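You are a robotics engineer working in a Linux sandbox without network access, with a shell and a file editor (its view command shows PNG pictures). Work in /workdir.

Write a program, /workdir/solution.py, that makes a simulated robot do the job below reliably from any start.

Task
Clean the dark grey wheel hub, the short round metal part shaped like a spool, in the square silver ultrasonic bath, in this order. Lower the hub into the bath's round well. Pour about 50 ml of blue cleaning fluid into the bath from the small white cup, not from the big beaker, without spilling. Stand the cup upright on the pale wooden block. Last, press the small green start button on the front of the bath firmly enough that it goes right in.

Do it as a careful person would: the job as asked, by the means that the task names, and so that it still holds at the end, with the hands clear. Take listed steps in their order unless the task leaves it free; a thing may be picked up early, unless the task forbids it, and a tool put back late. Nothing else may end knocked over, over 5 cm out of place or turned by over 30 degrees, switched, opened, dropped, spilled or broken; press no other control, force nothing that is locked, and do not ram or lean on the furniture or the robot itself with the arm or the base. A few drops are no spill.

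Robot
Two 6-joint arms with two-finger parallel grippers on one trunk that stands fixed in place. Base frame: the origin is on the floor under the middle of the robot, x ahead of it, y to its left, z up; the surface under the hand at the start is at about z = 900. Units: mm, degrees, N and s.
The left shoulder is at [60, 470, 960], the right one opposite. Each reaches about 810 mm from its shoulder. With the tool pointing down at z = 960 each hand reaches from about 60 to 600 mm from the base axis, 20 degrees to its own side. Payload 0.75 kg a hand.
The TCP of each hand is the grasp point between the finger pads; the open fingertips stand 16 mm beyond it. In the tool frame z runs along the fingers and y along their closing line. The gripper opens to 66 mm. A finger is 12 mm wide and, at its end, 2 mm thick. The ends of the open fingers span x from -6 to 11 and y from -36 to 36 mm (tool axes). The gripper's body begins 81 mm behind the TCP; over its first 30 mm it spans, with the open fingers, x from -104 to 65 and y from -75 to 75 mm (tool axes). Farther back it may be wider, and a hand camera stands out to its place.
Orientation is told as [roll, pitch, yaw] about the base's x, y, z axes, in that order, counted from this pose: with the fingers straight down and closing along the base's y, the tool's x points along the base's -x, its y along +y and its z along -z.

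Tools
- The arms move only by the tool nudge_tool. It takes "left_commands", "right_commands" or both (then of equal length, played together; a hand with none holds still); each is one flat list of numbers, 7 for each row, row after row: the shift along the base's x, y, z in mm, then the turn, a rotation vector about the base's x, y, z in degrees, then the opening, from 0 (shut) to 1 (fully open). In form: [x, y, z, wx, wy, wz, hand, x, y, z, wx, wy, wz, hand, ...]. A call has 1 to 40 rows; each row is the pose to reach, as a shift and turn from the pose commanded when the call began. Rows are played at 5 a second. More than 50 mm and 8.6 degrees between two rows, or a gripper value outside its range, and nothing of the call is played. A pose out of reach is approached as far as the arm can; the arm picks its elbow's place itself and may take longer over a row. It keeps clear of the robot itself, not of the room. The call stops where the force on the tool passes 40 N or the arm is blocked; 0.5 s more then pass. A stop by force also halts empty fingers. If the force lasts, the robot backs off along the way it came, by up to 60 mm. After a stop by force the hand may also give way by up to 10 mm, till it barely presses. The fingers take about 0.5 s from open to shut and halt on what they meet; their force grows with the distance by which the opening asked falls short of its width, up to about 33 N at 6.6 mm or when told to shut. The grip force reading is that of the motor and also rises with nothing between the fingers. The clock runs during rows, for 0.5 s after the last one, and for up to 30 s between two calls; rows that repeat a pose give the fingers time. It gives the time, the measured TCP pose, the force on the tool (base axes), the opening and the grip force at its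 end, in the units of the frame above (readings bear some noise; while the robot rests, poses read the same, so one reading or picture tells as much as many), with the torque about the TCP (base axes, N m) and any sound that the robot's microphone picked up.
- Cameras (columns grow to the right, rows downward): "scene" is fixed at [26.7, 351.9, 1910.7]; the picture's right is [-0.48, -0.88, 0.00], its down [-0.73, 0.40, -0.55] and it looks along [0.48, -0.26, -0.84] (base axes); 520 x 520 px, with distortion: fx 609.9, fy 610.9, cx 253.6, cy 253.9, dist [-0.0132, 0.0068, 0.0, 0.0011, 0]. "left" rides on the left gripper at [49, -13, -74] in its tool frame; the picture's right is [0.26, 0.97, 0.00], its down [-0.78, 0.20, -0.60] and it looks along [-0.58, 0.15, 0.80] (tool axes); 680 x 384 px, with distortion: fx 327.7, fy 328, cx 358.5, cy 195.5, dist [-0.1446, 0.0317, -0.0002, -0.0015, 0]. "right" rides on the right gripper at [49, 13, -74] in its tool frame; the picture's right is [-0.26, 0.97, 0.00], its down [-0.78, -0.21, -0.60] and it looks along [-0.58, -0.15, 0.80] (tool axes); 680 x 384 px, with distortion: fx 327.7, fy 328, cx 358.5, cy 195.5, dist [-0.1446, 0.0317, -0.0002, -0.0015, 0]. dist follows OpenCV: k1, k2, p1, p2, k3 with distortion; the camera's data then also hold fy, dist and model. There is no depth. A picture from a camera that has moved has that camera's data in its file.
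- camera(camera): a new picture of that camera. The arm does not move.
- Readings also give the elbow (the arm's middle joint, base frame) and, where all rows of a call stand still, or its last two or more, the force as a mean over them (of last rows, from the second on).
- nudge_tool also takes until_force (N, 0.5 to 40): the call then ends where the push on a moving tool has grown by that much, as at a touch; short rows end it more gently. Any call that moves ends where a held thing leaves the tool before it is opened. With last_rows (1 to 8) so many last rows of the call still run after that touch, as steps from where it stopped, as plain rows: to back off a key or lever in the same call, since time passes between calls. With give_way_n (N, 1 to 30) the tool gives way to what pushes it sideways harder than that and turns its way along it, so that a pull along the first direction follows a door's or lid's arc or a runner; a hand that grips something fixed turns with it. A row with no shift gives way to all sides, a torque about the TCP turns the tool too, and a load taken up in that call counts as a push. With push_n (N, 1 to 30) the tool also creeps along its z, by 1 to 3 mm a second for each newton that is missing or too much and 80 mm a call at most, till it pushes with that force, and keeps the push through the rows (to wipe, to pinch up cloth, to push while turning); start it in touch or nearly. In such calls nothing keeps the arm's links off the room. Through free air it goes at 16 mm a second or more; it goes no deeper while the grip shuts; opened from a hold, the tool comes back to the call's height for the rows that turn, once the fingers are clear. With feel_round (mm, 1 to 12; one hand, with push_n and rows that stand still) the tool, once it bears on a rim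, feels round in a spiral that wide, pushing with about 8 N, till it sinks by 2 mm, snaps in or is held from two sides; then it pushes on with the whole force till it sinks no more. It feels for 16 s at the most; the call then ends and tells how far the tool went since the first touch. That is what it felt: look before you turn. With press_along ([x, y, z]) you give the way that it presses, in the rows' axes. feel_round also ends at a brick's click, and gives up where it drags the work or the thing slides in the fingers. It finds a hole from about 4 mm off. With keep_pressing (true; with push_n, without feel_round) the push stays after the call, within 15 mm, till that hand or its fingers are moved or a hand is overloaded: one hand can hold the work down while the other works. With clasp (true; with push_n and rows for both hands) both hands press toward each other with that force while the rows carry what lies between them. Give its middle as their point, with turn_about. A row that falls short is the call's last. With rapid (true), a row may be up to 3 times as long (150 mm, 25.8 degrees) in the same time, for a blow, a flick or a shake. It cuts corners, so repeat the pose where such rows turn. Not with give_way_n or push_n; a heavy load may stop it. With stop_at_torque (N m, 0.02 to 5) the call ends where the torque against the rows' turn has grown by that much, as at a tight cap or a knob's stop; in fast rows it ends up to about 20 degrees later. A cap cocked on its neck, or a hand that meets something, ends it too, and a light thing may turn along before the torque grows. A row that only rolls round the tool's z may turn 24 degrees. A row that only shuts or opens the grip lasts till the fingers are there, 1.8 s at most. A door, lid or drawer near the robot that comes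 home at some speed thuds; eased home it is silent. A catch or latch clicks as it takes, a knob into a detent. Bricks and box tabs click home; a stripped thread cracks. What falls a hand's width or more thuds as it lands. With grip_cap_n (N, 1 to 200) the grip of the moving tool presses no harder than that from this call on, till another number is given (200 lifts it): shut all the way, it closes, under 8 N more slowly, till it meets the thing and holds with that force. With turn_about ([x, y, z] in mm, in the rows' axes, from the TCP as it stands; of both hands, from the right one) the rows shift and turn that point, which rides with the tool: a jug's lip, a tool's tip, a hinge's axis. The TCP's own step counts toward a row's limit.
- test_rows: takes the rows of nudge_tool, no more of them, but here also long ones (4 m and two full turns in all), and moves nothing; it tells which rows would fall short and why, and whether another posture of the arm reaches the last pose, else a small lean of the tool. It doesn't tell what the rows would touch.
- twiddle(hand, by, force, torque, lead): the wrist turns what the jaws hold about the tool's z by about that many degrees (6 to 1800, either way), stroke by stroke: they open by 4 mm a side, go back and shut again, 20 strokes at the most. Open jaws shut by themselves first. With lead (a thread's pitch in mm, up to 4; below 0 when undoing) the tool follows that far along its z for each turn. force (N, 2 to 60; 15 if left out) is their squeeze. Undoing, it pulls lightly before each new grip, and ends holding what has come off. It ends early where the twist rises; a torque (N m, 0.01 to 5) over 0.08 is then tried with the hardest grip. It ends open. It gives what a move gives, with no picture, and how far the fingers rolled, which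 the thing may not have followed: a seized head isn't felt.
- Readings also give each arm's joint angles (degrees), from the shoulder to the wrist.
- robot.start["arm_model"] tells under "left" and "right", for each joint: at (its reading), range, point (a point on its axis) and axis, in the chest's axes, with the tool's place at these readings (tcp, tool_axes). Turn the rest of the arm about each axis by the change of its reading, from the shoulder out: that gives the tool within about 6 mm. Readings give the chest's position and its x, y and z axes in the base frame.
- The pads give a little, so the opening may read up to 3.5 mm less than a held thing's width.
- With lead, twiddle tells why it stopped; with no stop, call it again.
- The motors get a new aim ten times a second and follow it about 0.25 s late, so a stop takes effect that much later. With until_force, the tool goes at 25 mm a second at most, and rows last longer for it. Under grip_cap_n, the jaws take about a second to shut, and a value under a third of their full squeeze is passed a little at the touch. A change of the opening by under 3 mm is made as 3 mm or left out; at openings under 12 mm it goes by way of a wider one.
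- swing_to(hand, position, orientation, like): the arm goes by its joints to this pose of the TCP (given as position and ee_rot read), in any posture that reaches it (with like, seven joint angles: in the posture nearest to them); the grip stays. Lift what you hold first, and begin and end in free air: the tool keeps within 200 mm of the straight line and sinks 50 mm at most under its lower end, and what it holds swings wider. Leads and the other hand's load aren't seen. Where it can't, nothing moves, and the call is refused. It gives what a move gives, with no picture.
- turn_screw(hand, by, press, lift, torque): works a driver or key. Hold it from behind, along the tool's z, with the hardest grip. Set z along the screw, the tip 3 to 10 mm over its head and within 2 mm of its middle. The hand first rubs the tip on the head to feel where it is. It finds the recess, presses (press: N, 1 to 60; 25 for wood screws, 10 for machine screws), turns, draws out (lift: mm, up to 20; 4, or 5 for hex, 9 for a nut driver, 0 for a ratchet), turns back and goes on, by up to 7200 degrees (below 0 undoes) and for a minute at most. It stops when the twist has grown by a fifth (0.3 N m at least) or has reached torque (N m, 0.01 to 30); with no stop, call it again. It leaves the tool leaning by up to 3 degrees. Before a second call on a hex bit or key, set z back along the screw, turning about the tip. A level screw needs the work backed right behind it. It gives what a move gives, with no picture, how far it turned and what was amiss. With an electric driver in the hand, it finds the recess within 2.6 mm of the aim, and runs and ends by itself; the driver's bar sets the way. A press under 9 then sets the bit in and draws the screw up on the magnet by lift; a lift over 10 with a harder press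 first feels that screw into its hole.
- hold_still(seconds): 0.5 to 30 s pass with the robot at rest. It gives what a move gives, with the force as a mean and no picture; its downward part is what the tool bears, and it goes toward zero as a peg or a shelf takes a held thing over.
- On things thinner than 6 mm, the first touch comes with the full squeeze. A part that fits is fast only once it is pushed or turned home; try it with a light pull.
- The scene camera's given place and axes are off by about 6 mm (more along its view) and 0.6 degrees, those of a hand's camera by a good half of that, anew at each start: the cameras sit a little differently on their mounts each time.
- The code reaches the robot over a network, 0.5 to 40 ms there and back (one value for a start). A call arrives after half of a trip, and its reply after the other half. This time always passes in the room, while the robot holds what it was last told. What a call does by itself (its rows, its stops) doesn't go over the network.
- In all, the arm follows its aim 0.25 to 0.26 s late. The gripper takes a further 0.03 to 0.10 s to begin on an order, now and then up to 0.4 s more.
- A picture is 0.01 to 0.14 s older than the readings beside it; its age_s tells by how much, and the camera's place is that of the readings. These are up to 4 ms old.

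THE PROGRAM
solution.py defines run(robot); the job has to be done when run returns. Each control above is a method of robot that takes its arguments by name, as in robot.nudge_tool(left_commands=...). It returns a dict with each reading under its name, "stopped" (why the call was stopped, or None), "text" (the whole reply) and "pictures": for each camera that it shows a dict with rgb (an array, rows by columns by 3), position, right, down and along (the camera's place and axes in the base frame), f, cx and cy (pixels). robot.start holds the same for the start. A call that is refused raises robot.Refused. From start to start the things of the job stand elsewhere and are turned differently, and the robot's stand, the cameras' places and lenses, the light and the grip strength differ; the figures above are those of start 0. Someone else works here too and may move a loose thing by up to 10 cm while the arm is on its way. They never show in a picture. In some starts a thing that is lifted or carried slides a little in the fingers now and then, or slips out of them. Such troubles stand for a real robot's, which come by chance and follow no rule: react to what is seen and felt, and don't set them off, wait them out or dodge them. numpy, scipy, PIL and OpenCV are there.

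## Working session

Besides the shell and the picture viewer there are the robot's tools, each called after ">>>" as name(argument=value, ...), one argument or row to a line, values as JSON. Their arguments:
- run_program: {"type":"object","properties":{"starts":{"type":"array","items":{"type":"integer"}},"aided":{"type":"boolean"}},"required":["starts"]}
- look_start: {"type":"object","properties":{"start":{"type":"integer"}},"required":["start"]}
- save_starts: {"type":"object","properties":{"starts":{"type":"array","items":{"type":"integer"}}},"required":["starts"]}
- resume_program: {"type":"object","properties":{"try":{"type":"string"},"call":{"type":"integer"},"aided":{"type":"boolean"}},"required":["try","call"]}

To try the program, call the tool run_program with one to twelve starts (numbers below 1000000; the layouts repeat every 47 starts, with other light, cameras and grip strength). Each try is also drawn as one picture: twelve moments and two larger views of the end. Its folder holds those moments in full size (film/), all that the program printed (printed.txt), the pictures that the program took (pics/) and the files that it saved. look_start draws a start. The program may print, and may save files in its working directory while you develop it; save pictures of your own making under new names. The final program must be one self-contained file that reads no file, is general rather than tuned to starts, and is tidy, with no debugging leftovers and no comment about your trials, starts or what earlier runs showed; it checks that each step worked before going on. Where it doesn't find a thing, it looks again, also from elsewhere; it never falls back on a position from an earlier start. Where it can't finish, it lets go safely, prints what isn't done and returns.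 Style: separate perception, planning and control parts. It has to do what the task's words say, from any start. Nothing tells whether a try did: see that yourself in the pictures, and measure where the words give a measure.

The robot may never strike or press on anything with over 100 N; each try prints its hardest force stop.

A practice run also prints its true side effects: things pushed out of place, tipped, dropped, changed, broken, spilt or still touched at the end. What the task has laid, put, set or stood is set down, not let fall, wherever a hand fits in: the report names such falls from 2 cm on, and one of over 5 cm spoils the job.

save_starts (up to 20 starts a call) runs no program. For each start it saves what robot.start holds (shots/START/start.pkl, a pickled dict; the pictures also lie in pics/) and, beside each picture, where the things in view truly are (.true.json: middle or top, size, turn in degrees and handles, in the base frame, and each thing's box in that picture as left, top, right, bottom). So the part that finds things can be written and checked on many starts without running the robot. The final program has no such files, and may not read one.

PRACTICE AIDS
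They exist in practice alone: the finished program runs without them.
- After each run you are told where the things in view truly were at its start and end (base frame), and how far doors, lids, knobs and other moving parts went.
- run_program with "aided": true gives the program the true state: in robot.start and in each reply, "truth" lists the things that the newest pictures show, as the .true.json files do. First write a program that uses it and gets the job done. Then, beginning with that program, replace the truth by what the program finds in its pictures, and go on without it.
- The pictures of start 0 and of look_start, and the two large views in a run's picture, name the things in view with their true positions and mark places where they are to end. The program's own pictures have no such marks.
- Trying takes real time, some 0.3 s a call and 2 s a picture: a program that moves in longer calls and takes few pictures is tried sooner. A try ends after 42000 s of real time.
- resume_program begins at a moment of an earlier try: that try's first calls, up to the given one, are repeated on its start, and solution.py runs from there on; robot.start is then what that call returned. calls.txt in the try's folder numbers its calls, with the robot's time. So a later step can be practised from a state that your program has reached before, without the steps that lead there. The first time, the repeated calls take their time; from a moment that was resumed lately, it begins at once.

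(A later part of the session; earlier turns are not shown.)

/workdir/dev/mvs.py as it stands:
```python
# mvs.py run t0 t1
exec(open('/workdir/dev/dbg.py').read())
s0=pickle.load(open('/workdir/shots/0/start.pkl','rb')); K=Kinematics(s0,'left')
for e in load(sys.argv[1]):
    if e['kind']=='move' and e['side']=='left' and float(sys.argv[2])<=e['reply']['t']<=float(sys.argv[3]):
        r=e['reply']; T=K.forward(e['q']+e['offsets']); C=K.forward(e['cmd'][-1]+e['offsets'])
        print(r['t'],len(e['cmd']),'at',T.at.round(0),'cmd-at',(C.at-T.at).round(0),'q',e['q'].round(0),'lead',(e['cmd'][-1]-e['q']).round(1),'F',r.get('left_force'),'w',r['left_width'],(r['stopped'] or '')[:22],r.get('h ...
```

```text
truly, at the start (base frame, mm): wheel hub with a proud bearing middle [294.0, 119.0, 922.0], turned -15.0 degrees; ultrasonic bath middle [579.0, 191.0, 970.0], turned -88.0 degrees; degreaser cup middle [413.0, 151.0, 935.0], turned -18.0 degrees; pine offcut middle [324.0, -26.0, 917.0], turned -76.0 degrees; ultrasonic bath start button middle [475.0, 122.0, 935.0], slid to -0.0 (shut 0.0, open 4.0); beaker of cleaning fluid middle [418.0, 380.0, 965.0], turned 90.0 degrees; tarnished brass strip middle [279.0, -465.0, 906.0], turned 90.0 degrees; red charger lead middle [401.0, 565.0, 908.0]; red charger clip middle [438.0, 610.0, 946.0], turned 90.0 degrees; oily rag middle [320.0, 294.0, 902.0], its own corners [[375.0, 267.0, 901.0], [373.0, 267.0, 903.0], [265.0, 269.0, 903.0], [266.0, 269.0, 901.0]], 72% lying open; black charger clip middle [438.0, 690.0, 946.0], turned 90.0 degrees; rusty steel bar middle [338.0, -250.0, 906.0], turned -90.0 degrees; greasy sprocket middle [310.0, -700.0, 901.0], turned 90.0 degrees; car charger dial middle [597.0, 608.0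, 975.0], turned to 0.0 degrees (shut 0.0, open 140.0); black charger lead middle [401.0, 735.0, 908.0]; hub bearing middle [294.0, 119.0, 950.0], slid to 0.0 (shut 0.0, open 9.0)
truly, at the end (base frame, mm): wheel hub with a proud bearing middle [265.0, 509.0, 933.0], turned 19.0 degrees; ultrasonic bath middle [579.0, 191.0, 970.0], turned -88.0 degrees; degreaser cup middle [413.0, 151.0, 935.0], turned -18.0 degrees; pine offcut middle [324.0, -26.0, 917.0], turned -76.0 degrees; ultrasonic bath start button middle [475.0, 122.0, 935.0], slid to -0.0 (shut 0.0, open 4.0); tarnished brass strip middle [279.0, -465.0, 906.0], turned 90.0 degrees; rusty steel bar middle [338.0, -250.0, 906.0], turned -90.0 degrees; oily rag middle [320.0, 294.0, 902.0], its own corners [[375.0, 267.0, 901.0], [373.0, 267.0, 903.0], [265.0, 270.0, 902.0], [266.0, 269.0, 901.0]], 72% lying open; bench polisher switch middle [565.0, -250.0, 934.0], turned to -14.0 degrees (shut -14.0, open 14.0); wire wheel and mop middle [638.0, -250.0, 1030.0], turned to 0.0 degrees (shut 0.0, open 360.0); beaker of cleaning fluid middle [418.0, 380.0, 965.0], turned 90.0 degrees; greasy sprocket middle [310.0, -700.0, 901.0], turned 90.0 degrees
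truly, parts that move: ultrasonic bath start button slides from 0 (shut) to 4 (open) mm: -0 at the start, -0 to -0 on the way, -0 at the end; car charger dial turns from 0 (shut) to 140 (open) degrees: 0 at the start, 0 to 0 on the way, 0 at the end; hub bearing slides from 0 (shut) to 9 (open) mm: 0 at the start, 0 to 0 on the way, 0 at the end; bench polisher switch turns from -14 (shut) to 14 (open) degrees: -14 at the start, -14 to -14 on the way, -14 at the end; wire wheel and mop turns from 0 (shut) to 360 (open) degrees: 0 at the start, 0 to 0 on the way, 0 at the end; earth strips drawer slides from 0 (shut) to 115 (open) mm: 0 at the start, 0 to 0 on the way, 0 at the end; bell strips drawer slides from 0 (shut) to 115 (open) mm: 0 at the start, 0 to 0 on the way, 0 at the end; speaker strips drawer slides from 0 (shut) to 115 (open) mm: 0 at the start, 0 to 0 on the way, 0 at the end
  closed on 31.3
  closed on 29.2
SETBACK 51.4 stopped in row 7 (left hand): the held thing left the tool; the commanded pose is now the measured one
SETBACK 87.0 the hub is nowhere to be seen
SETBACK 123.6 the hub is nowhere to be seen
SETBACK 160.5 the hub is nowhere to be seen
SETBACK 197.3 the hub is nowhere to be seen
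NOT DONE lower the hub into the well

start 976: the program ran to its end; ended at 138 s after 99 calls; force stops 0; side effects: none; picture: runs/038_start976/film.png
truly, at the start (base frame, mm): wheel hub with a proud bearing middle [364.0, 131.0, 922.0], turned 171.0 degrees; ultrasonic bath middle [676.0, 139.0, 970.0], turned -102.0 degrees; degreaser cup middle [483.0, 52.0, 935.0], turned -165.0 degrees; pine offcut middle [513.0, -88.0, 917.0], turned -9.0 degrees; ultrasonic bath start button middle [559.0, 96.0, 935.0], slid to -0.0 (shut 0.0, open 4.0); tarnished brass strip middle [379.0, -465.0, 906.0], turned 90.0 degrees; beaker of cleaning fluid middle [518.0, 380.0, 965.0], turned 90.0 degrees; oily rag middle [420.0, 294.0, 902.0], its own corners [[475.0, 267.0, 901.0], [473.0, 267.0, 903.0], [365.0, 269.0, 903.0], [366.0, 269.0, 901.0]], 72% lying open; red charger lead middle [501.0, 565.0, 908.0]; red charger clip middle [538.0, 610.0, 946.0], turned 90.0 degrees; greasy sprocket middle [410.0, -700.0, 901.0], turned 90.0 degrees; rusty steel bar middle [438.0, -250.0, 906.0], turned -90.0 degrees; black charger clip middle [538.0, 690.0, 946.0], turned 90.0 degrees; hub bearing middle [364.0, 131.0, 950.0], slid to 0.0 (shut 0.0, open 9.0); black charger lead middle [501.0, 735.0, 908.0]
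truly, at the end (base frame, mm): wheel hub with a proud bearing middle [668.0, 168.0, 996.0], turned 177.0 degrees; ultrasonic bath middle [679.0, 138.0, 970.0], turned -101.0 degrees; degreaser cup middle [494.0, -86.0, 969.0], turned -172.0 degrees; pine offcut middle [513.0, -88.0, 917.0], turned -9.0 degrees; ultrasonic bath start button middle [563.0, 94.0, 935.0], slid to -0.0 (shut 0.0, open 4.0); hub bearing middle [668.0, 168.0, 1024.0], slid to 0.0 (shut 0.0, open 9.0); oily rag middle [420.0, 294.0, 902.0], its own corners [[475.0, 267.0, 901.0], [473.0, 267.0, 903.0], [365.0, 269.0, 903.0], [366.0, 269.0, 901.0]], 72% lying open; tarnished brass strip middle [379.0, -465.0, 906.0], turned 90.0 degrees; beaker of cleaning fluid middle [518.0, 380.0, 965.0], turned 90.0 degrees; rusty steel bar middle [438.0, -250.0, 906.0], turned -90.0 degrees; ultrasonic bath cord middle [873.0, 130.0, 941.0]; bench polisher switch middle [665.0, -250.0, 934.0], turned to -14.0 degrees (shut -14.0, open 14.0); greasy sprocket middle [410.0, -700.0, 901.0], turned 90.0 degrees; ultrasonic bath plug middle [937.0, 150.0, 1080.0], turned -90.0 degrees; wire wheel and mop middle [738.0, -250.0, 1030.0], turned to 0.0 degrees (shut 0.0, open 360.0)
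truly, parts that move: ultrasonic bath start button slides from 0 (shut) to 4 (open) mm: -0 at the start, -0 to 4 on the way, -0 at the end; hub bearing slides from 0 (shut) to 9 (open) mm: 0 at the start, 0 to 0 on the way, 0 at the end; earth strips drawer slides from 0 (shut) to 115 (open) mm: 0 at the start, 0 to 0 on the way, 0 at the end; bench polisher switch turns from -14 (shut) to 14 (open) degrees: -14 at the start, -14 to -14 on the way, -14 at the end; wire wheel and mop turns from 0 (shut) to 360 (open) degrees: 0 at the start, 0 to 0 on the way, 0 at the end; speaker strips drawer slides from 0 (shut) to 115 (open) mm: 0 at the start, 0 to 0 on the way, 0 at the end; lamp strips drawer slides from 0 (shut) to 115 (open) mm: 0 at the start, 0 to 0 on the way, 0 at the end; speaker relays drawer slides from 0 (shut) to 115 (open) mm: 0 at the start, 0 to 0 on the way, 0 at the end
  closed on 30.5
  closed on 29.1
POUR t 116.5 V 92.8 last 63.8
LEFT 41.1 poured 51.8 t 124.6
PRESS 0 [ 3.3 -5.7 -3.5] True [-18.9, 12.4, 1.4] t 135.8
DONE t 137.8

start 979: the program ran to its end; ended at 143 s after 100 calls; force stops 0; side effects: none; picture: runs/038_start979/film.png
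truly, at the start (base frame, mm): wheel hub with a proud bearing middle [341.0, 195.0, 922.0], turned 145.0 degrees; ultrasonic bath middle [679.0, 258.0, 970.0], turned -88.0 degrees; degreaser cup middle [308.0, 80.0, 935.0], turned 164.0 degrees; pine offcut middle [478.0, -85.0, 917.0], turned -74.0 degrees; ultrasonic bath start button middle [575.0, 189.0, 935.0], slid to -0.0 (shut 0.0, open 4.0); tarnished brass strip middle [329.0, -465.0, 906.0], turned 90.0 degrees; beaker of cleaning fluid middle [468.0, 380.0, 965.0], turned 90.0 degrees; red charger lead middle [451.0, 565.0, 908.0]; red charger clip middle [488.0, 610.0, 946.0], turned 90.0 degrees; oily rag middle [370.0, 294.0, 902.0], its own corners [[425.0, 267.0, 901.0], [423.0, 267.0, 903.0], [315.0, 269.0, 903.0], [316.0, 269.0, 901.0]], 72% lying open; rusty steel bar middle [388.0, -250.0, 906.0], turned -90.0 degrees; greasy sprocket middle [360.0, -700.0, 901.0], turned 90.0 degrees; hub bearing middle [341.0, 195.0, 950.0], slid to 0.0 (shut 0.0, open 9.0); black charger lead middle [451.0, 735.0, 908.0]; car charger dial middle [647.0, 608.0, 975.0], turned to 0.0 degrees (shut 0.0, open 140.0); bench polisher switch middle [615.0, -250.0, 934.0], turned to -14.0 degrees (shut -14.0, open 14.0)
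truly, at the end (base frame, mm): wheel hub with a proud bearing middle [663.0, 224.0, 996.0], turned -156.0 degrees; ultrasonic bath middle [684.0, 258.0, 970.0], turned -87.0 degrees; degreaser cup middle [479.0, -84.0, 969.0], turned 161.0 degrees; pine offcut middle [478.0, -85.0, 917.0], turned -74.0 degrees; ultrasonic bath start button middle [583.0, 187.0, 935.0], slid to -0.0 (shut 0.0, open 4.0); hub bearing middle [663.0, 224.0, 1024.0], slid to 0.0 (shut 0.0, open 9.0); beaker of cleaning fluid middle [468.0, 380.0, 965.0], turned 90.0 degrees; oily rag middle [370.0, 294.0, 902.0], its own corners [[425.0, 267.0, 901.0], [423.0, 267.0, 903.0], [315.0, 269.0, 903.0], [316.0, 269.0, 901.0]], 72% lying open; tarnished brass strip middle [329.0, -465.0, 906.0], turned 90.0 degrees; rusty steel bar middle [388.0, -250.0, 906.0], turned -90.0 degrees; ultrasonic bath cord middle [859.0, 209.0, 940.0]; ultrasonic bath plug middle [887.0, 150.0, 1080.0], turned -90.0 degrees; bench polisher switch middle [615.0, -250.0, 934.0], turned to -14.0 degrees (shut -14.0, open 14.0); wire wheel and mop middle [688.0, -250.0, 1030.0], turned to 0.0 degrees (shut 0.0, open 360.0); red charger lead middle [451.0, 565.0, 908.0]; earth strips drawer middle [817.0, 213.0, 1323.0], slid to 0.0 (shut 0.0, open 115.0)
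truly, parts that move: ultrasonic bath start button slides from 0 (shut) to 4 (open) mm: -0 at the start, -0 to 4 on the way, -0 at the end; hub bearing slides from 0 (shut) to 9 (open) mm: 0 at the start, 0 to 0 on the way, 0 at the end; car charger dial turns from 0 (shut) to 140 (open) degrees: 0 at the start, 0 to 0 on the way, 0 at the end; bench polisher switch turns from -14 (shut) to 14 (open) degrees: -14 at the start, -14 to -14 on the way, -14 at the end; bell strips drawer slides from 0 (shut) to 115 (open) mm: 0 at the start, 0 to 0 on the way, 0 at the end; earth strips drawer slides from 0 (shut) to 115 (open) mm: 0 at the start, 0 to 0 on the way, 0 at the end; earth relays drawer slides from 0 (shut) to 115 (open) mm: 0 at the start, 0 to 0 on the way, 0 at the end; speaker relays drawer slides from 0 (shut) to 115 (open) mm: 0 at the start, 0 to 0 on the way, 0 at the end
  closed on 31.2
  closed on 31.2
  closed on 29.7
POUR t 121.7 V 74.0 last 70.6
LEFT 22.2 poured 51.8 t 129.5
PRESS 0 [ 4.4 -6.1 -2. ] True [-19.0, 8.0, 1.3] t 141.2
DONE t 143.1
```

```bash
cd /workdir; cat runs/038_start973/out.txt | head -70
```

```text
 p0 scene bath  at [575.9 201.2 899.8] lean 0.1 sup 0.86 view 1.00 true [579.0, 191.0, 970.0] err [-3. 10. -0.]
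 p0 scene beaker  at [414.6 387.5 899.9] lean 0.0 sup 0.68 view 1.00 true [418.0, 380.0, 965.0] err [-3.  7. -0.]
 p0 scene cup  at [408.9 160.1 900. ] lean 0.0 sup 0.92 view 1.00 true [413.0, 151.0, 935.0] err [-4.  9.  0.]
 p0 scene hub  at [288.8 129.9 900. ] lean 0.0 sup 0.76 view 1.00 true [294.0, 119.0, 922.0] err [-5. 11. -0.]
 p0 scene block  at [320.2 -15.  899.9] lean 0.0 sup 0.96 view 1.00 true [324.0, -26.0, 917.0] err [-4. 11. -0.]
 p1 left bath  at [584.5 181.6 905.7] lean 1.7 sup 0.86 view 0.94 true [579.0, 191.0, 970.0] err [ 6. -9.  6.]
     offsets [ 0.   0.   0.  -1.2  0.8 -0.7] now [573.3 177.6 899.3] 0.1 doubt [0.6 0.4 0.6 0.3 0.2 0.2]
 p2 left beaker  at [415.3 369.9 899. ] lean 0.5 sup 0.82 view 1.00 true [418.0, 380.0, 965.0] err [ -3. -10.  -1.]
     offsets [ 0.   0.   0.  -1.   0.6 -1. ] now [417.7 371.  899.8] 0.2 doubt [ 0.6  0.3  0.7  0.4  0.4 20. ]
 p4 left bath  at [575.8 180.7 899.9] lean 0.2 sup 0.90 view 0.81 true [579.0, 191.0, 970.0] err [ -3. -10.  -0.]
     offsets [ 0.  -0.  -0.  -1.   0.8 -1. ] now [574.7 181.3 899.5] 0.1 doubt [0.4 0.4 0.4 0.3 0.1 0.2]
 p5 right bath note at [582.8 185.2 891.4] lean 2.5 sup 0.83 view 0.94 true [579.0, 191.0, 970.0] err [ 4. -6. -9.]
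 p6 left hub  at [287.4 113.8 897.5] lean 0.5 sup 0.83 view 1.00 true [294.0, 119.0, 922.0] err [-7. -5. -3.]
     offsets [ 0.  -0.1 -0.2 -1.   1.3 -1. ] now [286.4 115.4 898.5] 0.3 doubt [ 0.4  0.4  0.8  0.5  0.5 20. ]
 p7 left cup  at [404.3 146.2 901. ] lean 1.5 sup 0.95 view 0.43 true [413.0, 151.0, 935.0] err [-9. -5.  1.]
 p8 left cup  at [404.2 145.5 901.2] lean 1.5 sup 0.87 view 1.00 true [413.0, 151.0, 935.0] err [-9. -5.  1.]
  fluid 79.35143183492005
     offsets [ 0.  -0.  -0.1 -1.   0.4 -1. ] now [408.3 141.8 901.9] 0.7 doubt [ 0.6  0.5  0.9  0.6  0.6 19.9]
 p9 left hub  at [289.5 111.4 899.1] lean 0.9 sup 0.84 view 1.00 true [294.0, 119.0, 922.0] err [-5. -8. -1.]
     offsets [ 0.  -0.1 -0.2 -1.   1.  -1. ] now [287.8 113.9 899. ] 0.4 doubt [ 0.4  0.4  0.7  0.5  0.5 20. ]
 p10 left hub  at [289.4 116.2 899.2] lean 0.8 sup 0.88 view 0.80 true [294.0, 119.0, 922.0] err [-5. -3. -1.]
     offsets [ 0.  -0.1 -0.2 -1.1  1.3 -1.8] now [287.8 116.6 899.3] 0.3 doubt [ 0.3  0.3  0.6  0.5  0.5 20. ]
 p11 left hub  at [288.4 117.1 900.4] lean 0.4 sup 0.89 view 0.84 true [294.0, 119.0, 922.0] err [-6. -2.  0.]
     offsets [ 0.  -0.1 -0.2 -1.2  1.4 -1.9] now [287.8 117.5 900.1] 0.2 doubt [ 0.2  0.2  0.3  0.3  0.4 20. ]
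 p12 left hub  at [287.9 118.  899.9] lean 0.6 sup 0.86 view 0.86 true [294.0, 119.0, 922.0] err [-6. -1. -0.]
     offsets [ 0.  -0.1 -0.2 -1.2  1.1 -1.9] now [288.5 117.2 900.1] 0.4 doubt [ 0.1  0.1  0.2  0.3  0.4 20. ]
  off [-0.6  0.   0.4] pinch 8.536585365853659
  closed on 31.3
 p13 left hub  at [288.2 117.2 899.1] lean 0.2 sup 0.87 view 0.84 true [294.0, 119.0, 922.0] err [-6. -2. -1.]
     offsets [ 0.  -0.1 -0.3 -1.2  1.1 -1.9] now [288.1 116.8 899.6] 0.1 doubt [ 0.2  0.1  0.3  0.4  0.4 20. ]
 p14 left hub  at [288.8 116.4 900.1] lean 0.2 sup 0.81 view 0.86 true [294.0, 119.0, 922.0] err [-5. -3.  0.]
     offsets [ 0.  -0.1 -0.3 -1.2  1.  -2. ] now [289.1 116.1 900.1] 0.2 doubt [ 0.2  0.1  0.2  0.3  0.5 20. ]
  off [ 0.5 -0.2  0.5] pinch 9.02439024390244
  closed on 29.2
width 29.2 30.0
 p15 left hub held at [287.5 116.2 925. ] lean 0.8 sup 0.88 view 0.77 true [294.0, 119.0, 947.0] err [-6. -3.  1.]
     grip [ 0.1 -0.  63.6] tilt 25.9 width 29.2 t 45.0 pinch 9.26829268292683
  low way [array([324., 279., 987.])]
 p16 left hub held at [322.7 278.9 924.9] lean 0.3 sup 0.89 view 0.77 true [327.0, 282.0, 947.0] err [-4. -3.  1.]
     grip [ 0.1  0.  63.5] tilt 25.9 width 29.2 t 48.0 pinch 9.26829268292683
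  !! 50.7 {'stopped': 'stopped in row 7 (left hand): the held thing left the tool; the commanded pose is now the measured one'}
Setback: stopped in row 7 (left hand): the held thing left the tool; the commanded pose is now the measured one
SETBACK 51.4 stopped in row 7 (left hand): the held thing left the tool; the commanded pose is now the measured one
 p17 left hub  at [558.3 240.4 993.1] lean 0.1 sup 0.12 view 1.00 true [265.0, 509.0, 933.0] err [ 293. -269.  102.]
 p18 left hub  at [530.1 196.7 980. ] lean 1.9 sup 0.17 view 1.00 true [265.0, 509.0, 933.0] err [ 265. -312.   89.]
 p19 scene hub  at [ 611.5 -222.7  900. ] lean 0.0 sup 0.46 view 1.00 true [265.0, 509.0, 933.0] err [ 346. -732.    9.]
 p20 left bath  at [575.3 181.6 900.1] lean 0.1 sup 0.88 view 0.81 true [579.0, 191.0, 970.0] err [-4. -9.  0.]
     offsets [ 0.  -0.  -0.  -1.   0.9 -1. ] now [574.7 182.  899.7] 0.0 doubt [0.4 0.4 0.4 0.3 0.1 0.3]
 p21 right bath note at [584.2 184.4 890.9] lean 2.4 sup 0.82 view 0.94 true [579.0, 191.0, 970.0] err [ 5. -7. -9.]
 p22 scene hub  at [ 610.7 -292.1  900. ] lean 0.0 sup 0.49 view 1.00 true [265.0, 509.0, 933.0] err [ 346. -801.    9.]
 p23 left hub sweep at [286.7 526.8 881.3] lean 0.9 sup 0.32 view 0.97 true [265.0, 509.0, 933.0] err [ 22.  18. -10.]
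 p24 left hub sweep at [ 513.3 -109.1  919.7] lean 0.7 sup 0.38 view 1.00 true [265.0, 509.0, 933.0] err [ 248. -618.   29.]
 p25 left hub sweep at [ 614.1 -271.1  900.1] lean 0.6 sup 0.38 view 1.00 true [265.0, 509.0, 933.0] err [ 349. -780.    9.]
Setback: the hub is nowhere to be seen
SETBACK 87.0 the hub is nowhere to be seen
 p26 left hub  at [440.6 159.9 976.7] lean 2.1 sup 0.30 view 0.96 true [265.0, 509.0, 933.0] err [ 176. -349.   86.]
 p27 left hub  at [532.6 193.3 975.4] lean 1.6 sup 0.19 view 1.00 true [265.0, 509.0, 933.0] err [ 268. -316.   84.]
 p28 scene hub  at [228.6 509.6 900. ] lean 0.0 sup 0.45 view 1.00 true [265.0, 509.0, 933.0] err [-36.   1.   9.]
 p29 left bath  at [574.8 183.  899. ] lean 0.1 sup 0.90 view 0.81 true [579.0, 191.0, 970.0] err [-4. -8. -1.]
     offsets [ 0.  -0.  -0.  -1.   0.9 -1. ] now [574.9 182.9 899.3] 0.0 doubt [0.4 0.4 0.4 0.3 0.1 0.2]
 p30 right bath note at [583.7 184.7 891.1] lean 2.2 sup 0.83 view 0.94 true [579.0, 191.0, 970.0] err [ 5. -6. -9.]
 p31 scene hub  at [ 610.8 -292.   900. ] lean 0.0 sup 0.49 view 1.00 true [265.0, 509.0, 933.0] err [ 346. -801.    9.]
 p32 left hub sweep at [393.3 618.5 920.5] lean 1.2 sup 0.33 view 1.00 true [265.0, 509.0, 933.0] err [128. 110.  29.]
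 p33 left hub sweep at [636.3  84.6 898.8] lean 0.7 sup 0.27 view 1.00 true [265.0, 509.0, 933.0] err [ 371. -424.    8.]
 p34 left hub sweep at [ 614.5 -285.4  900.2] lean 1.0 sup 0.37 view 1.00 true [265.0, 509.0, 933.0] err [ 350. -794.    9.]
Setback: the hub is nowhere to be seen
SETBACK 123.6 the hub is nowhere to be seen
 p35 left hub  at [462.8 180.5 954.6] lean 2.1 sup 0.25 view 1.00 true [265.0, 509.0, 933.0] err [ 198. -328.   64.]
 p36 left hub  at [534.  180.2 972.6] lean 0.2 sup 0.18 view 1.00 true [265.0, 509.0, 933.0] err [ 269. -329.   82.]
 p37 scene hub  at [ 613.6 -220.8  900. ] lean 0.0 sup 0.43 view 1.00 true [265.0, 509.0, 933.0] err [ 349. -730.    9.]
```

View /workdir/runs/038_start973/film.png

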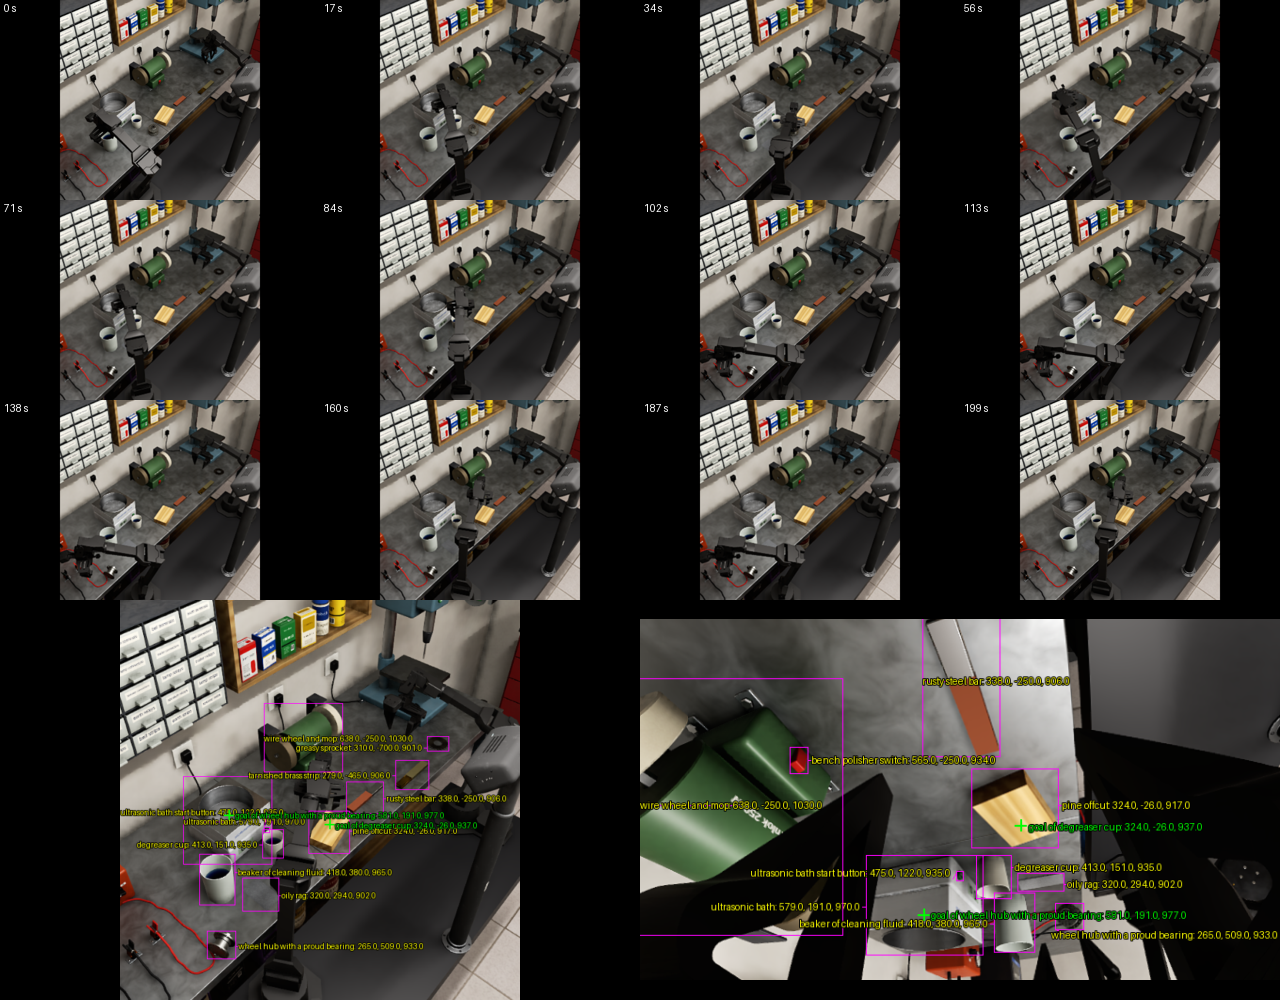

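```bash
cd /workdir; sed -n 1,522p src/c_plan.py | sed -n '175,522p'
```

```text
        self.covariance += np.diag(self.DOUBT ** 2) * 0.2 * min(np.abs(q - self.last).sum() / 150, 1.0)
        slopes = np.stack([(faults(self.offsets + 0.1 * step) - faults(self.offsets)) / 0.1 for step in np.eye(6)], 1)
        fault, expected = faults(self.offsets), slopes @ self.covariance @ slopes.T + np.diag(noise) ** 2
        surprise = fault @ np.linalg.solve(expected, fault)
        gain = self.covariance @ slopes.T @ np.linalg.inv(expected) * min(1.0, 12.0 / max(surprise, 1e-6))
        self.offsets = self.offsets - gain @ fault
        self.covariance -= gain @ slopes @ self.covariance
        self.last = q


# ----------------------------------------------------------------------------
# Planning: clearance
# ----------------------------------------------------------------------------

CABINET_EDGE = np.array([680.0, 1280.0])  # x and z of the lower front edge of the cabinets over the bench
HAND_BODY = np.vstack([
    lattice((-32, 26), np.linspace(-75, 75, 7), (-78, -120)),  # the fingers' rail
    lattice((-26, 26), (-35, 0, 35), (-150, -185, -220)),  # the wrist
    lattice((50,), (-22, 0, 22), (-62, -82)), lattice((66,), (-22, 0, 22), (-71,)),  # the camera
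    [(x, y, z) for x, z in ((-107, -113), (-98, -87), (-80, -78), (-90, -122), (-72, -130)) for y in (-22, 22)]])  # the bracket
HUB_BODY = np.vstack([ring(HUB_RADIUS, z, 0, 16)[:, :3] for z in (0.0, 42.0)])
CUP_BODY = np.vstack([ring(CUP_FOOT_RADIUS, 0.0, 0, 16)[:, :3], ring(CUP_RIM_RADIUS, CUP_HEIGHT, 0, 16)[:, :3]])


def hand_points(tool, opening):
    blade = np.vstack([FINGER_BLADE, (FINGER_BLADE[[0, 1]] + FINGER_BLADE[[6, 5]]) / 2, FINGER_ROOT])
    return tool.place(np.vstack([HAND_BODY, finger_points(blade, 1, opening), finger_points(blade, -1, opening)]))


def arm_points(kinematics, tool, opening):
    wrist, elbow = tool.at - tool.axes[:, 2] * kinematics.hand, kinematics.elbow(kinematics.inverse(tool))
    forearm = wrist + np.linspace(0, 0.7, 5)[:, None] * (elbow - wrist) - 35 * UP
    sideways = 30 * np.cross(kinematics.outward(wrist), UP)
    return np.vstack([hand_points(tool, opening), forearm + sideways, forearm - sideways])


def gaps(shape, pose, points):
    """How far each point is from a standing thing; below zero inside it."""
    local = pose.upright().local(points)
    radius, above = np.linalg.norm(local[:, :2], axis=1), local[:, 2] - shape.height
    if shape in (BLOCK, BATH):
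        beyond = np.abs(local[:, :2]) - (BLOCK_HALF if shape is BLOCK else (-PANEL_X, BATH_HALF))
        beside = np.linalg.norm(np.maximum(beyond, 0), axis=1) + np.minimum(beyond.max(1), 0)
        if shape is BATH:
            beside = np.maximum(beside, WELL_RADIUS - 3 - radius)
    else:
        beside = radius - (BEAKER_RIM_RADIUS if shape is BEAKER else CUP_RIM_RADIUS)
    return np.hypot(np.maximum(beside, 0), np.maximum(above, 0)) + np.minimum(np.maximum(beside, above), 0)


def headroom(points):
    short = CABINET_EDGE - points[:, ::2]
    return (np.linalg.norm(np.maximum(short, 0), axis=1) + np.minimum(short.max(1), 0)).min()


def clearance(points, things, skip=()):
    return min(100.0, headroom(points), *[gaps(shape, pose, points).min() for shape, pose in things.items() if shape not in skip])


def merit(kinematics, poses, opening, things, skip=()):
    """How good a row of tool poses is: by its clearance, then by its joints' room; None if out of reach."""
    spare = min(kinematics.spare(pose) for pose in poses)
    if spare <= -1:
        return None
    room = clearance(np.vstack([arm_points(kinematics, pose, opening) for pose in poses]), things, skip)
    bend = min(kinematics.bend(pose) for pose in poses)
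    return min(room, 15.0) + 0.2 * min(room, 40.0) + 0.3 * min(spare, 12.0) + 0.1 * min(bend, EASY_BEND)


def best_of(options):
    """The plan with the highest merit among (merit, plan) pairs; None if there is none."""
    options = [option for option in options if option[0] is not None]
    return max(options, key=lambda option: option[0])[1] if options else None


# ----------------------------------------------------------------------------
# Planning: hand poses for the steps
# ----------------------------------------------------------------------------

HUB_OPENING, CUP_GRIP_TILT = 40.0, 45.0
FLAT_WIDTH, SKEW_WIDTH, MOST_SKEW = 29.2, 31.5, 20.0  # the bearing is not quite round; it is held best where it is narrowest
TRAVEL_Z, HUB_TRAVEL_Z, HUB_OFF_MIDDLE = 1105.0, 1135.0, 37.0
CROSSING_REACH, MACHINES_Z = 620.0, 1110.0  # beyond this reach machines of this height may stand on the bench
ROLLED_SWINGS = (20, 12, 28, 36, 45, 55)  # heading against the arm's plane; without it the last joint is at its end


def hub_grip(heading, tilt):
    """The tool in the hub's frame: the fingertips' low corners beside the bearing, on the shoulder."""
    axes = aim(heading, tilt)
    return Pose(about_z(heading) @ [-1.5, 0, HUB_SHOULDER_Z] - axes @ [FINGER_TIP_X[1], 0, FINGER_TIP_Z], axes)


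def pinched_height(grip):
    """How many mm of the hub's bearing lie between the fingers' faces."""
    heights = np.linspace(HUB_SHOULDER_Z, HUB_TOP_Z, 41)
    x, _, z = grip.local(np.outer(heights, UP)).T
    behind = FINGER_TIP_Z - z
    between = (behind > 0) & (x > FINGER_TIP_X[0] - 0.34 * behind) & (x < FINGER_TIP_X[1] + 0.25 * behind)
    return float(between.mean() * np.ptp(heights))


def cup_grip(heading):
    """The tool in the cup's frame: the fingers round its narrow foot, the camera over its mouth."""
    axes = aim(heading, CUP_GRIP_TILT, rolled=True)
    return Pose(about_z(heading) @ [2.0, 0, 13.0] - axes @ [FINGER_TIP_X[0], 0, FINGER_TIP_Z], axes)


def on(thing, grip):
    """A grip that is given along the base's axes, set on a thing as it was seen."""
    return Pose(thing.at, turn_between(UP, thing.axes[:, 2])) @ grip


def backed(pose, back, up=0.0):
    return pose.shifted(-back * pose.axes[:, 2] + up * UP)


def withdrawn(kinematics, tool):
    """Back and up from what the open fingers stand round; the hand pitches down so that the elbow keeps its bend."""
    ahead, wrist = unit(tool.axes[:, 2] * [1, 1, 0]), -kinematics.hand * UP
    reach = tool.place(wrist) - kinematics.shoulder
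    back = np.clip(80 * reach[2] / max(reach @ ahead, 150.0), 0, 50) + 5
    return tool.nudged(np.r_[80 * UP - back * ahead, 15 * np.cross(UP, ahead)], wrist)


def route(kinematics, start, end, height):
    """Tool poses from one place to another that pass at this height, short of the bench's back or higher over it."""
    if length((end.at - start.at)[:2]) < 30 and abs(kinematics.inverse(end)[5] - kinematics.inverse(start)[5]) < 45:
        return [end]
    reach = np.inf
    if abs(kinematics.heading(end.at) - kinematics.heading(start.at)) > 12:
        reach = max(CROSSING_REACH, min(kinematics.distance(start.at), kinematics.distance(end.at)) - 25)
        height = max(height, np.interp(reach - CROSSING_REACH, (0, 40), (height, MACHINES_Z + 55)))

    def raised(pose, least_bend):
        pose = pose.shifted(UP * max(height - pose.at[2], 0.0))
        for _ in range(30):
            if kinematics.bend(pose) < least_bend or kinematics.distance(pose.at) > reach:
                pose = pose.shifted(-8 * kinematics.outward(pose.at))
        return pose

    bends = [min(kinematics.bend(pose), EASY_BEND) - 1 for pose in (start, end)]
    return [raised(start, bends[0]), raised(end, bends[1]), end]


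def plan_view(kinematics, mount, things, point, distance, tilts, side=0):
    """A clear pose from which the hand's camera sees a point over the fingertips; rolled if a side is given."""
    options = []
    for rank, tilt in enumerate(tilts):
        for farther in (0, 40, -40, 80, -80):
            for swing in (20, 30, 45) if side else (0,):
                axes = aim(kinematics.heading(point) + side * swing, tilt, rolled=side != 0)
                pose = Pose(point - axes @ mount.place(np.array([0, -0.15, 1]) * (distance + farther)), axes)
                if clearance(hand_points(pose, FULL_OPENING), things) > 30 and pose.at[2] > BENCH_Z + 60:
                    value = merit(kinematics, [pose], FULL_OPENING, things)
                    options.append((value and value - rank - 0.05 * abs(farther) - 0.02 * swing, pose))
    return best_of(options)


def plan_hub_grip(kinematics, things, tilt):
    """The heading of the grip, with room to turn it a little either way."""
    hub, options = things[HUB].upright(), []
    for swing in range(-45, 46, 15):
        heading = kinematics.heading(hub.at) + swing
        grips = [on(hub, hub_grip(heading + turned, tilt)) for turned in (0, MOST_SKEW, -MOST_SKEW)]
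        value = merit(kinematics, [backed(grips[0], 50, 10), *grips], FULL_OPENING, things, [HUB])
        options.append((value and value - 0.05 * abs(swing), heading))
    return best_of(options)


def plan_cup_grip(kinematics, things, favoured):
    """The heading of the grip and to which side of the arm's plane it swings."""
    cup, options = things[CUP].upright(), []
    for side in (1, -1):
        for rank, swing in enumerate(ROLLED_SWINGS):
            heading = kinematics.heading(cup.at) + side * swing
            grip = on(cup, cup_grip(heading))
            value = merit(kinematics, [grip, backed(grip, 60), backed(grip, 0, 75)], FULL_OPENING, things, [CUP])
            options.append((value and value - 0.3 * rank - (side != favoured), (heading, side)))
    return best_of(options)


def turned_to(tool, heading):
    """A tool pose in a round thing's frame, turned about that thing's axis to this heading."""
    return standing(0, 0, 0, heading - bearing_of(tool.axes[:, 2])) @ tool


def way_down(kinematics, bath, down, pivot):
    """Tool poses down into the well: in over its middle, or as much nearer as the cabinets above it demand."""
    outward, way = kinematics.outward(pivot), []
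    sideways = np.cross(UP, outward)
    for rise, share, most_back in ((100, 1.0, 90), (84, 1.0, 38), (62, 0.8, 32), (42, 0.4, 22), (20, 0.0, 0)):
        shift, back = rise * UP + share * sideways * (sideways @ (bath.at - pivot)), outward @ (bath.at - pivot)
        while back < most_back and headroom(kinematics.carried(down, pivot, shift).place(HAND_BODY)) < 30:
            shift, back = shift - 4 * outward, back + 4
        way.append(kinematics.carried(down, pivot, shift))
    return way + [down]


def plan_well(kinematics, bath, grip, side):
    """The merit and the tool poses of the best way down into the well, to its side away from the pour."""
    bath, options = bath.upright(), []
    for aside, swing in itertools.product((85, 70, 55, 40, 25), (0, -12, 12, 22)):
        spot = bath.at - HUB_OFF_MIDDLE * about_z(kinematics.heading(bath.at) + side * aside)[:, 0]
        tool = turned_to(grip, kinematics.heading(spot) + kinematics.flank * swing)
        pivot = spot + (WELL_FLOOR_Z + 25) * UP
        down = kinematics.leaned(tool.shifted(spot + WELL_FLOOR_Z * UP), pivot, 10)
        if down:
            lean = (down @ grip.inverse()).lean
            way = way_down(kinematics, bath, down.shifted(UP * HUB_RADIUS * math.sin(math.radians(lean))), pivot)
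            hand = np.vstack([hand_points(pose, HUB_OPENING) for pose in way])
            room = min(gaps(BATH, bath, hand).min(), 18.0) + min(gaps(BATH, bath, down.place(HAND_BODY)).min(), 14.0)
            value = (room + min(headroom(hand), 25.0) + 0.22 * min(kinematics.bend(down), 30.0)
                     + 0.15 * aside - 0.7 * lean - 0.03 * abs(swing))
            if min(kinematics.spare(pose) for pose in way) > -2:
                options.append((value, (value, way)))
    return best_of(options) or (None, None)


def plan_low_carry(kinematics, things, tool, grip):
    """Tool poses that take the lifted hub toward the bath, low over the bench and wide of everything.

    From their end the way up to the well does not pass over the cup.  There are none if no such way is clear.
    """
    def room(pose):
        return clearance(np.vstack([hand_points(pose, HUB_OPENING), (pose @ grip.inverse()).place(HUB_BODY)]), things)

    bath, least, options = things[BATH].upright(), min(room(tool) - 3, 28.0), []
    for x, y, swing in lattice(range(-180, -360, -35), range(-150, 151, 25), (0, 20, 40)):
        spot = np.r_[bath.place([x, y, 0])[:2], (tool @ grip.inverse()).at[2]]
        end = turned_to(grip, kinematics.heading(spot) + kinematics.flank * swing).shifted(spot)
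        if room(end) < 28 or kinematics.spare(end) < 0:
            continue
        off_cup = gaps(CUP, things[CUP], np.linspace(spot, bath.at + 30 * UP, 12)).min()
        value = min(off_cup, 80) - 0.4 * math.hypot(x, y) - 0.2 * swing
        corner = kinematics.swung(tool, 0.8 * (kinematics.heading(end.at) - kinematics.heading(tool.at)))
        options += [(value + min(room(end), 45), [end]), (value + min(room(end), room(corner), 45) - 5, [corner, end])]
    for _, poses in sorted(options, key=lambda option: -option[0]):
        way = [q for a, b in zip([tool] + poses, poses) for q in kinematics.way(kinematics.inverse(a), b)]
        if all(room(kinematics.forward(q)) > least for q in way):
            return poses
    return []


def plan_hub_tilt(kinematics, bath, side):
    """How far the hand has to tilt on the hub so that it reaches into the well."""
    return best_of([(plan_well(kinematics, bath, hub_grip(0, tilt), side)[0], tilt) for tilt in (25, 30, 35, 40)])


@dataclass(frozen=True, eq=False)
class Pour:
    """Tips the held cup, sideways and forward, by rolling the last joint alone."""
    level: Pose  # the tool before it rolls
    grip: Pose
    side: int

    def rolled(self, roll):
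        return Pose(self.level.at, self.level.axes @ about_z(-self.side * roll))

    def tool(self, tilt):
        rolls = np.arange(0.0, 171.0, 5.0)
        leans = np.maximum.accumulate([(self.rolled(roll) @ self.grip.inverse()).lean for roll in rolls])
        return self.rolled(np.interp(tilt, leans, rolls))

    def shifted(self, shift):
        return replace(self, level=self.level.shifted(shift))


def tilt_leaving(volume):
    """How far a brisk pour tips the cup to leave these ml in it; some stay beyond what it would keep at rest."""
    return tilt_keeping(0.83 * volume)


def stream(cup):
    """Where the fluid may fall from a tilted cup: off its foot, off its lip and thrown past the lip."""
    way = unit(cup.axes[:, 2] * [1, 1, 0])
    down = unit(cup.axes[:, 2] * cup.axes[2, 2] - UP)
    lip = cup.place(UP * CUP_HEIGHT) + CUP_RIM_RADIUS * down
    return np.array([cup.at + CUP_FOOT_RADIUS * down, lip, lip + 25 * way])[:, :2]


def plan_pour(kinematics, things, grip, side, tilts):
    """The lowest pour over these tilts whose stream stays well inside the rim and misses the hub."""
    bath, hub, options = things[BATH].upright(), things[HUB].upright(), []
    for swing, pitch in lattice((0, -10, -20), (40, 45, 50, 55, 60), (0,))[:, :2]:
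        heading = kinematics.heading(bath.at) + side * swing
        middle = Pour(Pose(bath.at + (BATH_HEIGHT + 24) * UP, aim(heading, pitch, rolled=True)), grip, side)
        tools = [middle.tool(tilt) for tilt in tilts]
        cups = [tool @ grip.inverse() for tool in tools]
        if cups[-1].lean < tilts[-1] - 1:
            continue
        hand = np.vstack([hand_points(tool, 2 * CUP_FOOT_RADIUS) for tool in tools])
        body, falls = np.vstack([cup.place(CUP_BODY) for cup in cups]), np.array([stream(cup) for cup in cups[1:]])
        for shift in lattice(range(-48, 49, 8), range(-56, 57, 8), (0,)) @ about_z(heading).T:
            inside = WELL_RADIUS - np.linalg.norm(falls + (shift - bath.at)[:2], axis=2).max()
            if inside < 15:
                continue
            off_hub = np.linalg.norm(falls[:, 1:] + (shift - hub.at)[:2], axis=2).min() - HUB_RADIUS
            for rise in range(0, 60, 4):
                moved = shift + rise * UP
                if min(gaps(BATH, bath, hand + moved).min() - 4, gaps(BATH, bath, body + moved).min(),
                       (body + moved)[:, 2].min() - hub.at[2] - HUB_TOP_Z) > 11:
                    break
            spare = min(kinematics.spare(tool.shifted(moved)) for tool in tools)
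            if spare > 0:
                value = min(inside, 35) + 0.7 * min(off_hub, 25) - 0.3 * rise - 0.2 * pitch + 0.2 * min(spare, 15)
                options.append((value, middle.shifted(moved)))
    return best_of(options)


def before_pour(kinematics, pour):
    """The tool with the cup upright over the well."""
    at = pour.level.at - 30 * kinematics.outward(pour.level.at)
    at[2] = max(at[2] + 12, TRAVEL_Z - 10)
    pose = Pose(at, turned_to(pour.grip, kinematics.heading(at) + ROLLED_SWINGS[0] * pour.side).axes)
    return kinematics.leaned(pose, at, 20) or pose


def after_pour(kinematics, pour, bend):
    """Joint angles with the cup righted and lifted by the shoulder, and with the elbow then bent at least so far.

    At the top the hand pitches down, to keep off the cabinets.
    """
    q = kinematics.inverse(pour.level)
    upright = turned_to(pour.grip, ROLLED_SWINGS[0] * pour.side).axes
    bent = kinematics.pointing([q[0], q[1], max(q[2], bend + kinematics.crank)], about_z(q[0]) @ upright)
    while kinematics.forward(bent).at[2] < HUB_TRAVEL_Z and bent[1] > -30:
        bent = kinematics.pointing(bent - np.eye(6)[1], about_z(q[0]) @ upright)
    return kinematics.pointing([q[0], bent[1], q[2]], about_z(q[0]) @ about_y(0.7 * (bent[2] - q[2])) @ upright), bent


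def stand_poses(kinematics, grip, spot, heading):
    """The tool with the held cup over a spot and with the cup on it; None if that is out of reach."""
    down = kinematics.leaned(turned_to(grip, heading).shifted(spot), spot, 14)
    if not down:
        return None
    down = down.shifted(UP * CUP_FOOT_RADIUS * math.sin(math.radians((down @ grip.inverse()).lean)))
    return kinematics.carried(down, spot, 40 * UP), down


def plan_stand(kinematics, things, grip, side, spot):
    """The merit and the hand's heading for standing the cup on a spot."""
    options = []
    for rank, swing in enumerate(ROLLED_SWINGS):
        heading = kinematics.heading(spot) + side * swing
        poses = stand_poses(kinematics, grip, spot, heading)
        value = poses and merit(kinematics, [*poses, withdrawn(kinematics, poses[1])], FULL_OPENING, things, [CUP])
        if value is not None:
            options.append((value - 1.5 * (poses[1] @ grip.inverse()).lean - 0.3 * rank, heading))
```

```bash
cd /workdir; python3 dev/mvs.py 38.973 43 54; grep -h "low way" runs/038_*/out.txt runs/036_*/out.txt
```

```text
43.7 4 at [289. 115. 963.] cmd-at [-2. -0. -3.] q [-62.   1. 112.  15.  43. -29.] lead [-0.2  0.1  0.4  0.  -0.4 -0. ] F [3.3, -3.5, 12.8] w 29.2  
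45.0 4 at [288. 115. 988.] cmd-at [ 1. -3. 24.] q [-62.  -0. 109.  14.  49. -27.] lead [-0.1 -2.4 -0.9  0.1  0.  -0.1] F [0.7, -2.4, -12.1] w 29.2  
48.0 11 at [322. 279. 988.] cmd-at [ 0.  2. 11.] q [-43. -19. 128.  17.  48. -34.] lead [ 0.3 -1.9 -0.   0.1 -0.1 -0. ] F [10.2, -9.5, -2.2] w 29.2  
50.7 14 at [ 390.  247. 1136.] cmd-at [179. -60.   6.] q [-39. -10.  92.  12.  70. -24.] lead [  7.4  32.1 -39.2  -2.1  -3.9   5.7] F [2.4, -3.0, 4.1] w 0.0 stopped in row 7 (left thud
51.4 1 at [ 390.  247. 1136.] cmd-at [ 0.  1. 10.] q [-39. -10.  92.  12.  70. -24.] lead [ 0.2 -0.8 -0.5 -0.1 -0.4  0.2] F [-0.6, -1.0, -0.9] w 0.0  
52.7 2 at [ 390.  248. 1136.] cmd-at [-0.  1. 10.] q [-39. -10.  92.  12.  70. -24.] lead [ 0.2 -0.8 -0.5 -0.2 -0.4  0.2] F [-4.0, 1.9, -4.1] w 65.9  
  low way [array([478., 210., 991.])]
  low way [array([331., 268., 993.]), array([405., 243., 993.])]
  low way [array([493., 205., 992.])]
  low way [array([494., 207., 989.])]
  low way [array([343., 328., 991.]), array([528., 302., 991.])]
  low way [array([458., 251., 990.])]
  low way [array([383., 260., 990.]), array([468., 239., 990.])]
  low way [array([519.,   8., 986.])]
  low way [array([505.,  41., 986.])]
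  low way [array([518., 204., 992.])]
  low way [array([324., 279., 987.])]
  low way [array([502., 179., 988.])]
  low way [array([503., 192., 989.])]
  low way [array([ 273., -129.,  988.])]
  low way [array([467., 221., 987.]), array([532., 242., 987.])]
  low way [array([463., 145., 989.])]
  low way []
  low way [array([443., 129., 988.])]
  low way [array([437., 200., 990.])]
  low way [array([455., 177., 986.])]
  low way [array([439., 235., 990.])]
  low way [array([467., 241., 992.])]
  low way [array([436., 245., 991.])]
  low way [array([517., 229., 989.])]
```

```bash
cd /workdir; grep -E "bath|Setback|lower|grip" runs/038_start967/out.txt | cut -c1-170; ls runs/038_start967 runs/025_start12; cat runs/025_start12/printed.txt | tail -12;  cat runs/030_start110/printed.txt | tail -12
```

```text
 p0 scene bath  at [674.6 166.4 899.4] lean 0.1 sup 0.71 view 1.00 true [688.0, 165.0, 970.0] err [-13.   1.  -1.]
 p1 left bath  at [688.9 175.5 894. ] lean 1.3 sup 0.92 view 0.96 true [688.0, 165.0, 970.0] err [ 1. 11. -6.]
 p4 left bath  at [688.1 163.  897.3] lean 0.6 sup 0.94 view 0.82 true [688.0, 165.0, 970.0] err [ 0. -2. -3.]
 p5 right bath note at [698.9 152.9 890.9] lean 5.3 sup 0.83 view 0.77 true [688.0, 165.0, 970.0] err [ 11. -12.  -9.]
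Setback: the hub is no longer where it was
 p11 left bath  at [691.7 157.5 901.3] lean 0.4 sup 0.92 view 0.81 true [688.0, 165.0, 970.0] err [ 4. -7.  1.]
 p12 right bath note at [699.4 153.1 890.7] lean 5.3 sup 0.86 view 0.77 true [688.0, 165.0, 970.0] err [ 11. -12.  -9.]
     grip [-2.3  1.6 63.8] tilt 36.0 width 29.3 t 78.9 pinch 8.78048780487805
     grip [-2.3  1.7 63.8] tilt 36.0 width 29.3 t 81.5 pinch 8.78048780487805
     grip [-2.6  1.9 63.6] tilt 36.0 width 29.3 t 86.7 pinch 8.78048780487805
 p25 right bath check at [689.9 157.4 900.6] lean 0.2 sup 0.85 view 0.77 true [688.0, 165.0, 970.0] err [ 2. -8.  1.]
  lower 10.0 [ 2.  -3.8  0.3] 92.0
     grip [-2.6  1.9 63.6] tilt 36.4 width 29.3 t 92.0 pinch 8.78048780487805
 p30 left bath  at [690.2 159.  899.7] lean 0.4 sup 0.88 view 0.76 true [688.0, 165.0, 970.0] err [ 2. -6. -0.]
 p31 right bath note at [699.3 152.6 890.7] lean 5.3 sup 0.84 view 0.77 true [688.0, 165.0, 970.0] err [ 11. -12.  -9.]
     grip [-8.6  0.5 24.8] tilt 44.5 width 58.9 t 129.1 pinch 0.0
     grip [-8.6  0.5 24.8] tilt 44.5 width 58.9 t 129.1 pinch 0.0
     grip [-8.6  0.5 24.8] tilt 44.4 width 58.9 t 138.3 pinch 0.0
 p40 right bath check at [688.2 159.3 899.3] lean 0.1 sup 0.83 view 0.76 true [688.0, 165.0, 970.0] err [ 0. -6. -1.]
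     grip [-8.5  0.5 24.8] tilt 44.6 width 58.9 t 143.6 pinch 0.0
     grip [-8.6  0.6 24.8] tilt 44.5 width 58.6 t 153.5 pinch 0.0
  lower 10.0 [ 3.9 -2.1  0.5] 155.1
 p46 left bath  at [717.7 164.3 898.9] lean 1.1 sup 0.86 view 0.79 true [715.0, 164.0, 970.0] err [ 3.  0. -1.]
 p47 left bath  at [718.2 165.6 898. ] lean 2.1 sup 0.89 view 0.79 true [715.0, 164.0, 970.0] err [ 3.  2. -2.]
runs/025_start12:
calls.txt
film
film.png
log.pkl
out.txt
pics
printed.txt
solution.py

runs/038_start967:
calls.txt
film
film.png
log.pkl
out.txt
pics
printed.txt
solution.py
SETBACK 49.6 stopped in row 11 (left hand): the held thing left the tool; the commanded pose is now the measured one
SETBACK 78.8 the hub is nowhere to be seen
SETBACK 108.6 the hub is nowhere to be seen
SETBACK 138.5 the hub is nowhere to be seen
SETBACK 168.4 the hub is nowhere to be seen
NOT DONE lower the hub into the well
SETBACK 47.5 stopped in row 7 (left hand): the held thing left the tool; the commanded pose is now the measured one
POUR t 96.5 V 79.1 last 68.6
LEFT 29.3 poured 49.8 t 103.8
PRESS 0 [ 4.6 -1.9 -2.2] True [-18.5, 6.8, 2.5] t 114.9
DONE t 116.6
```

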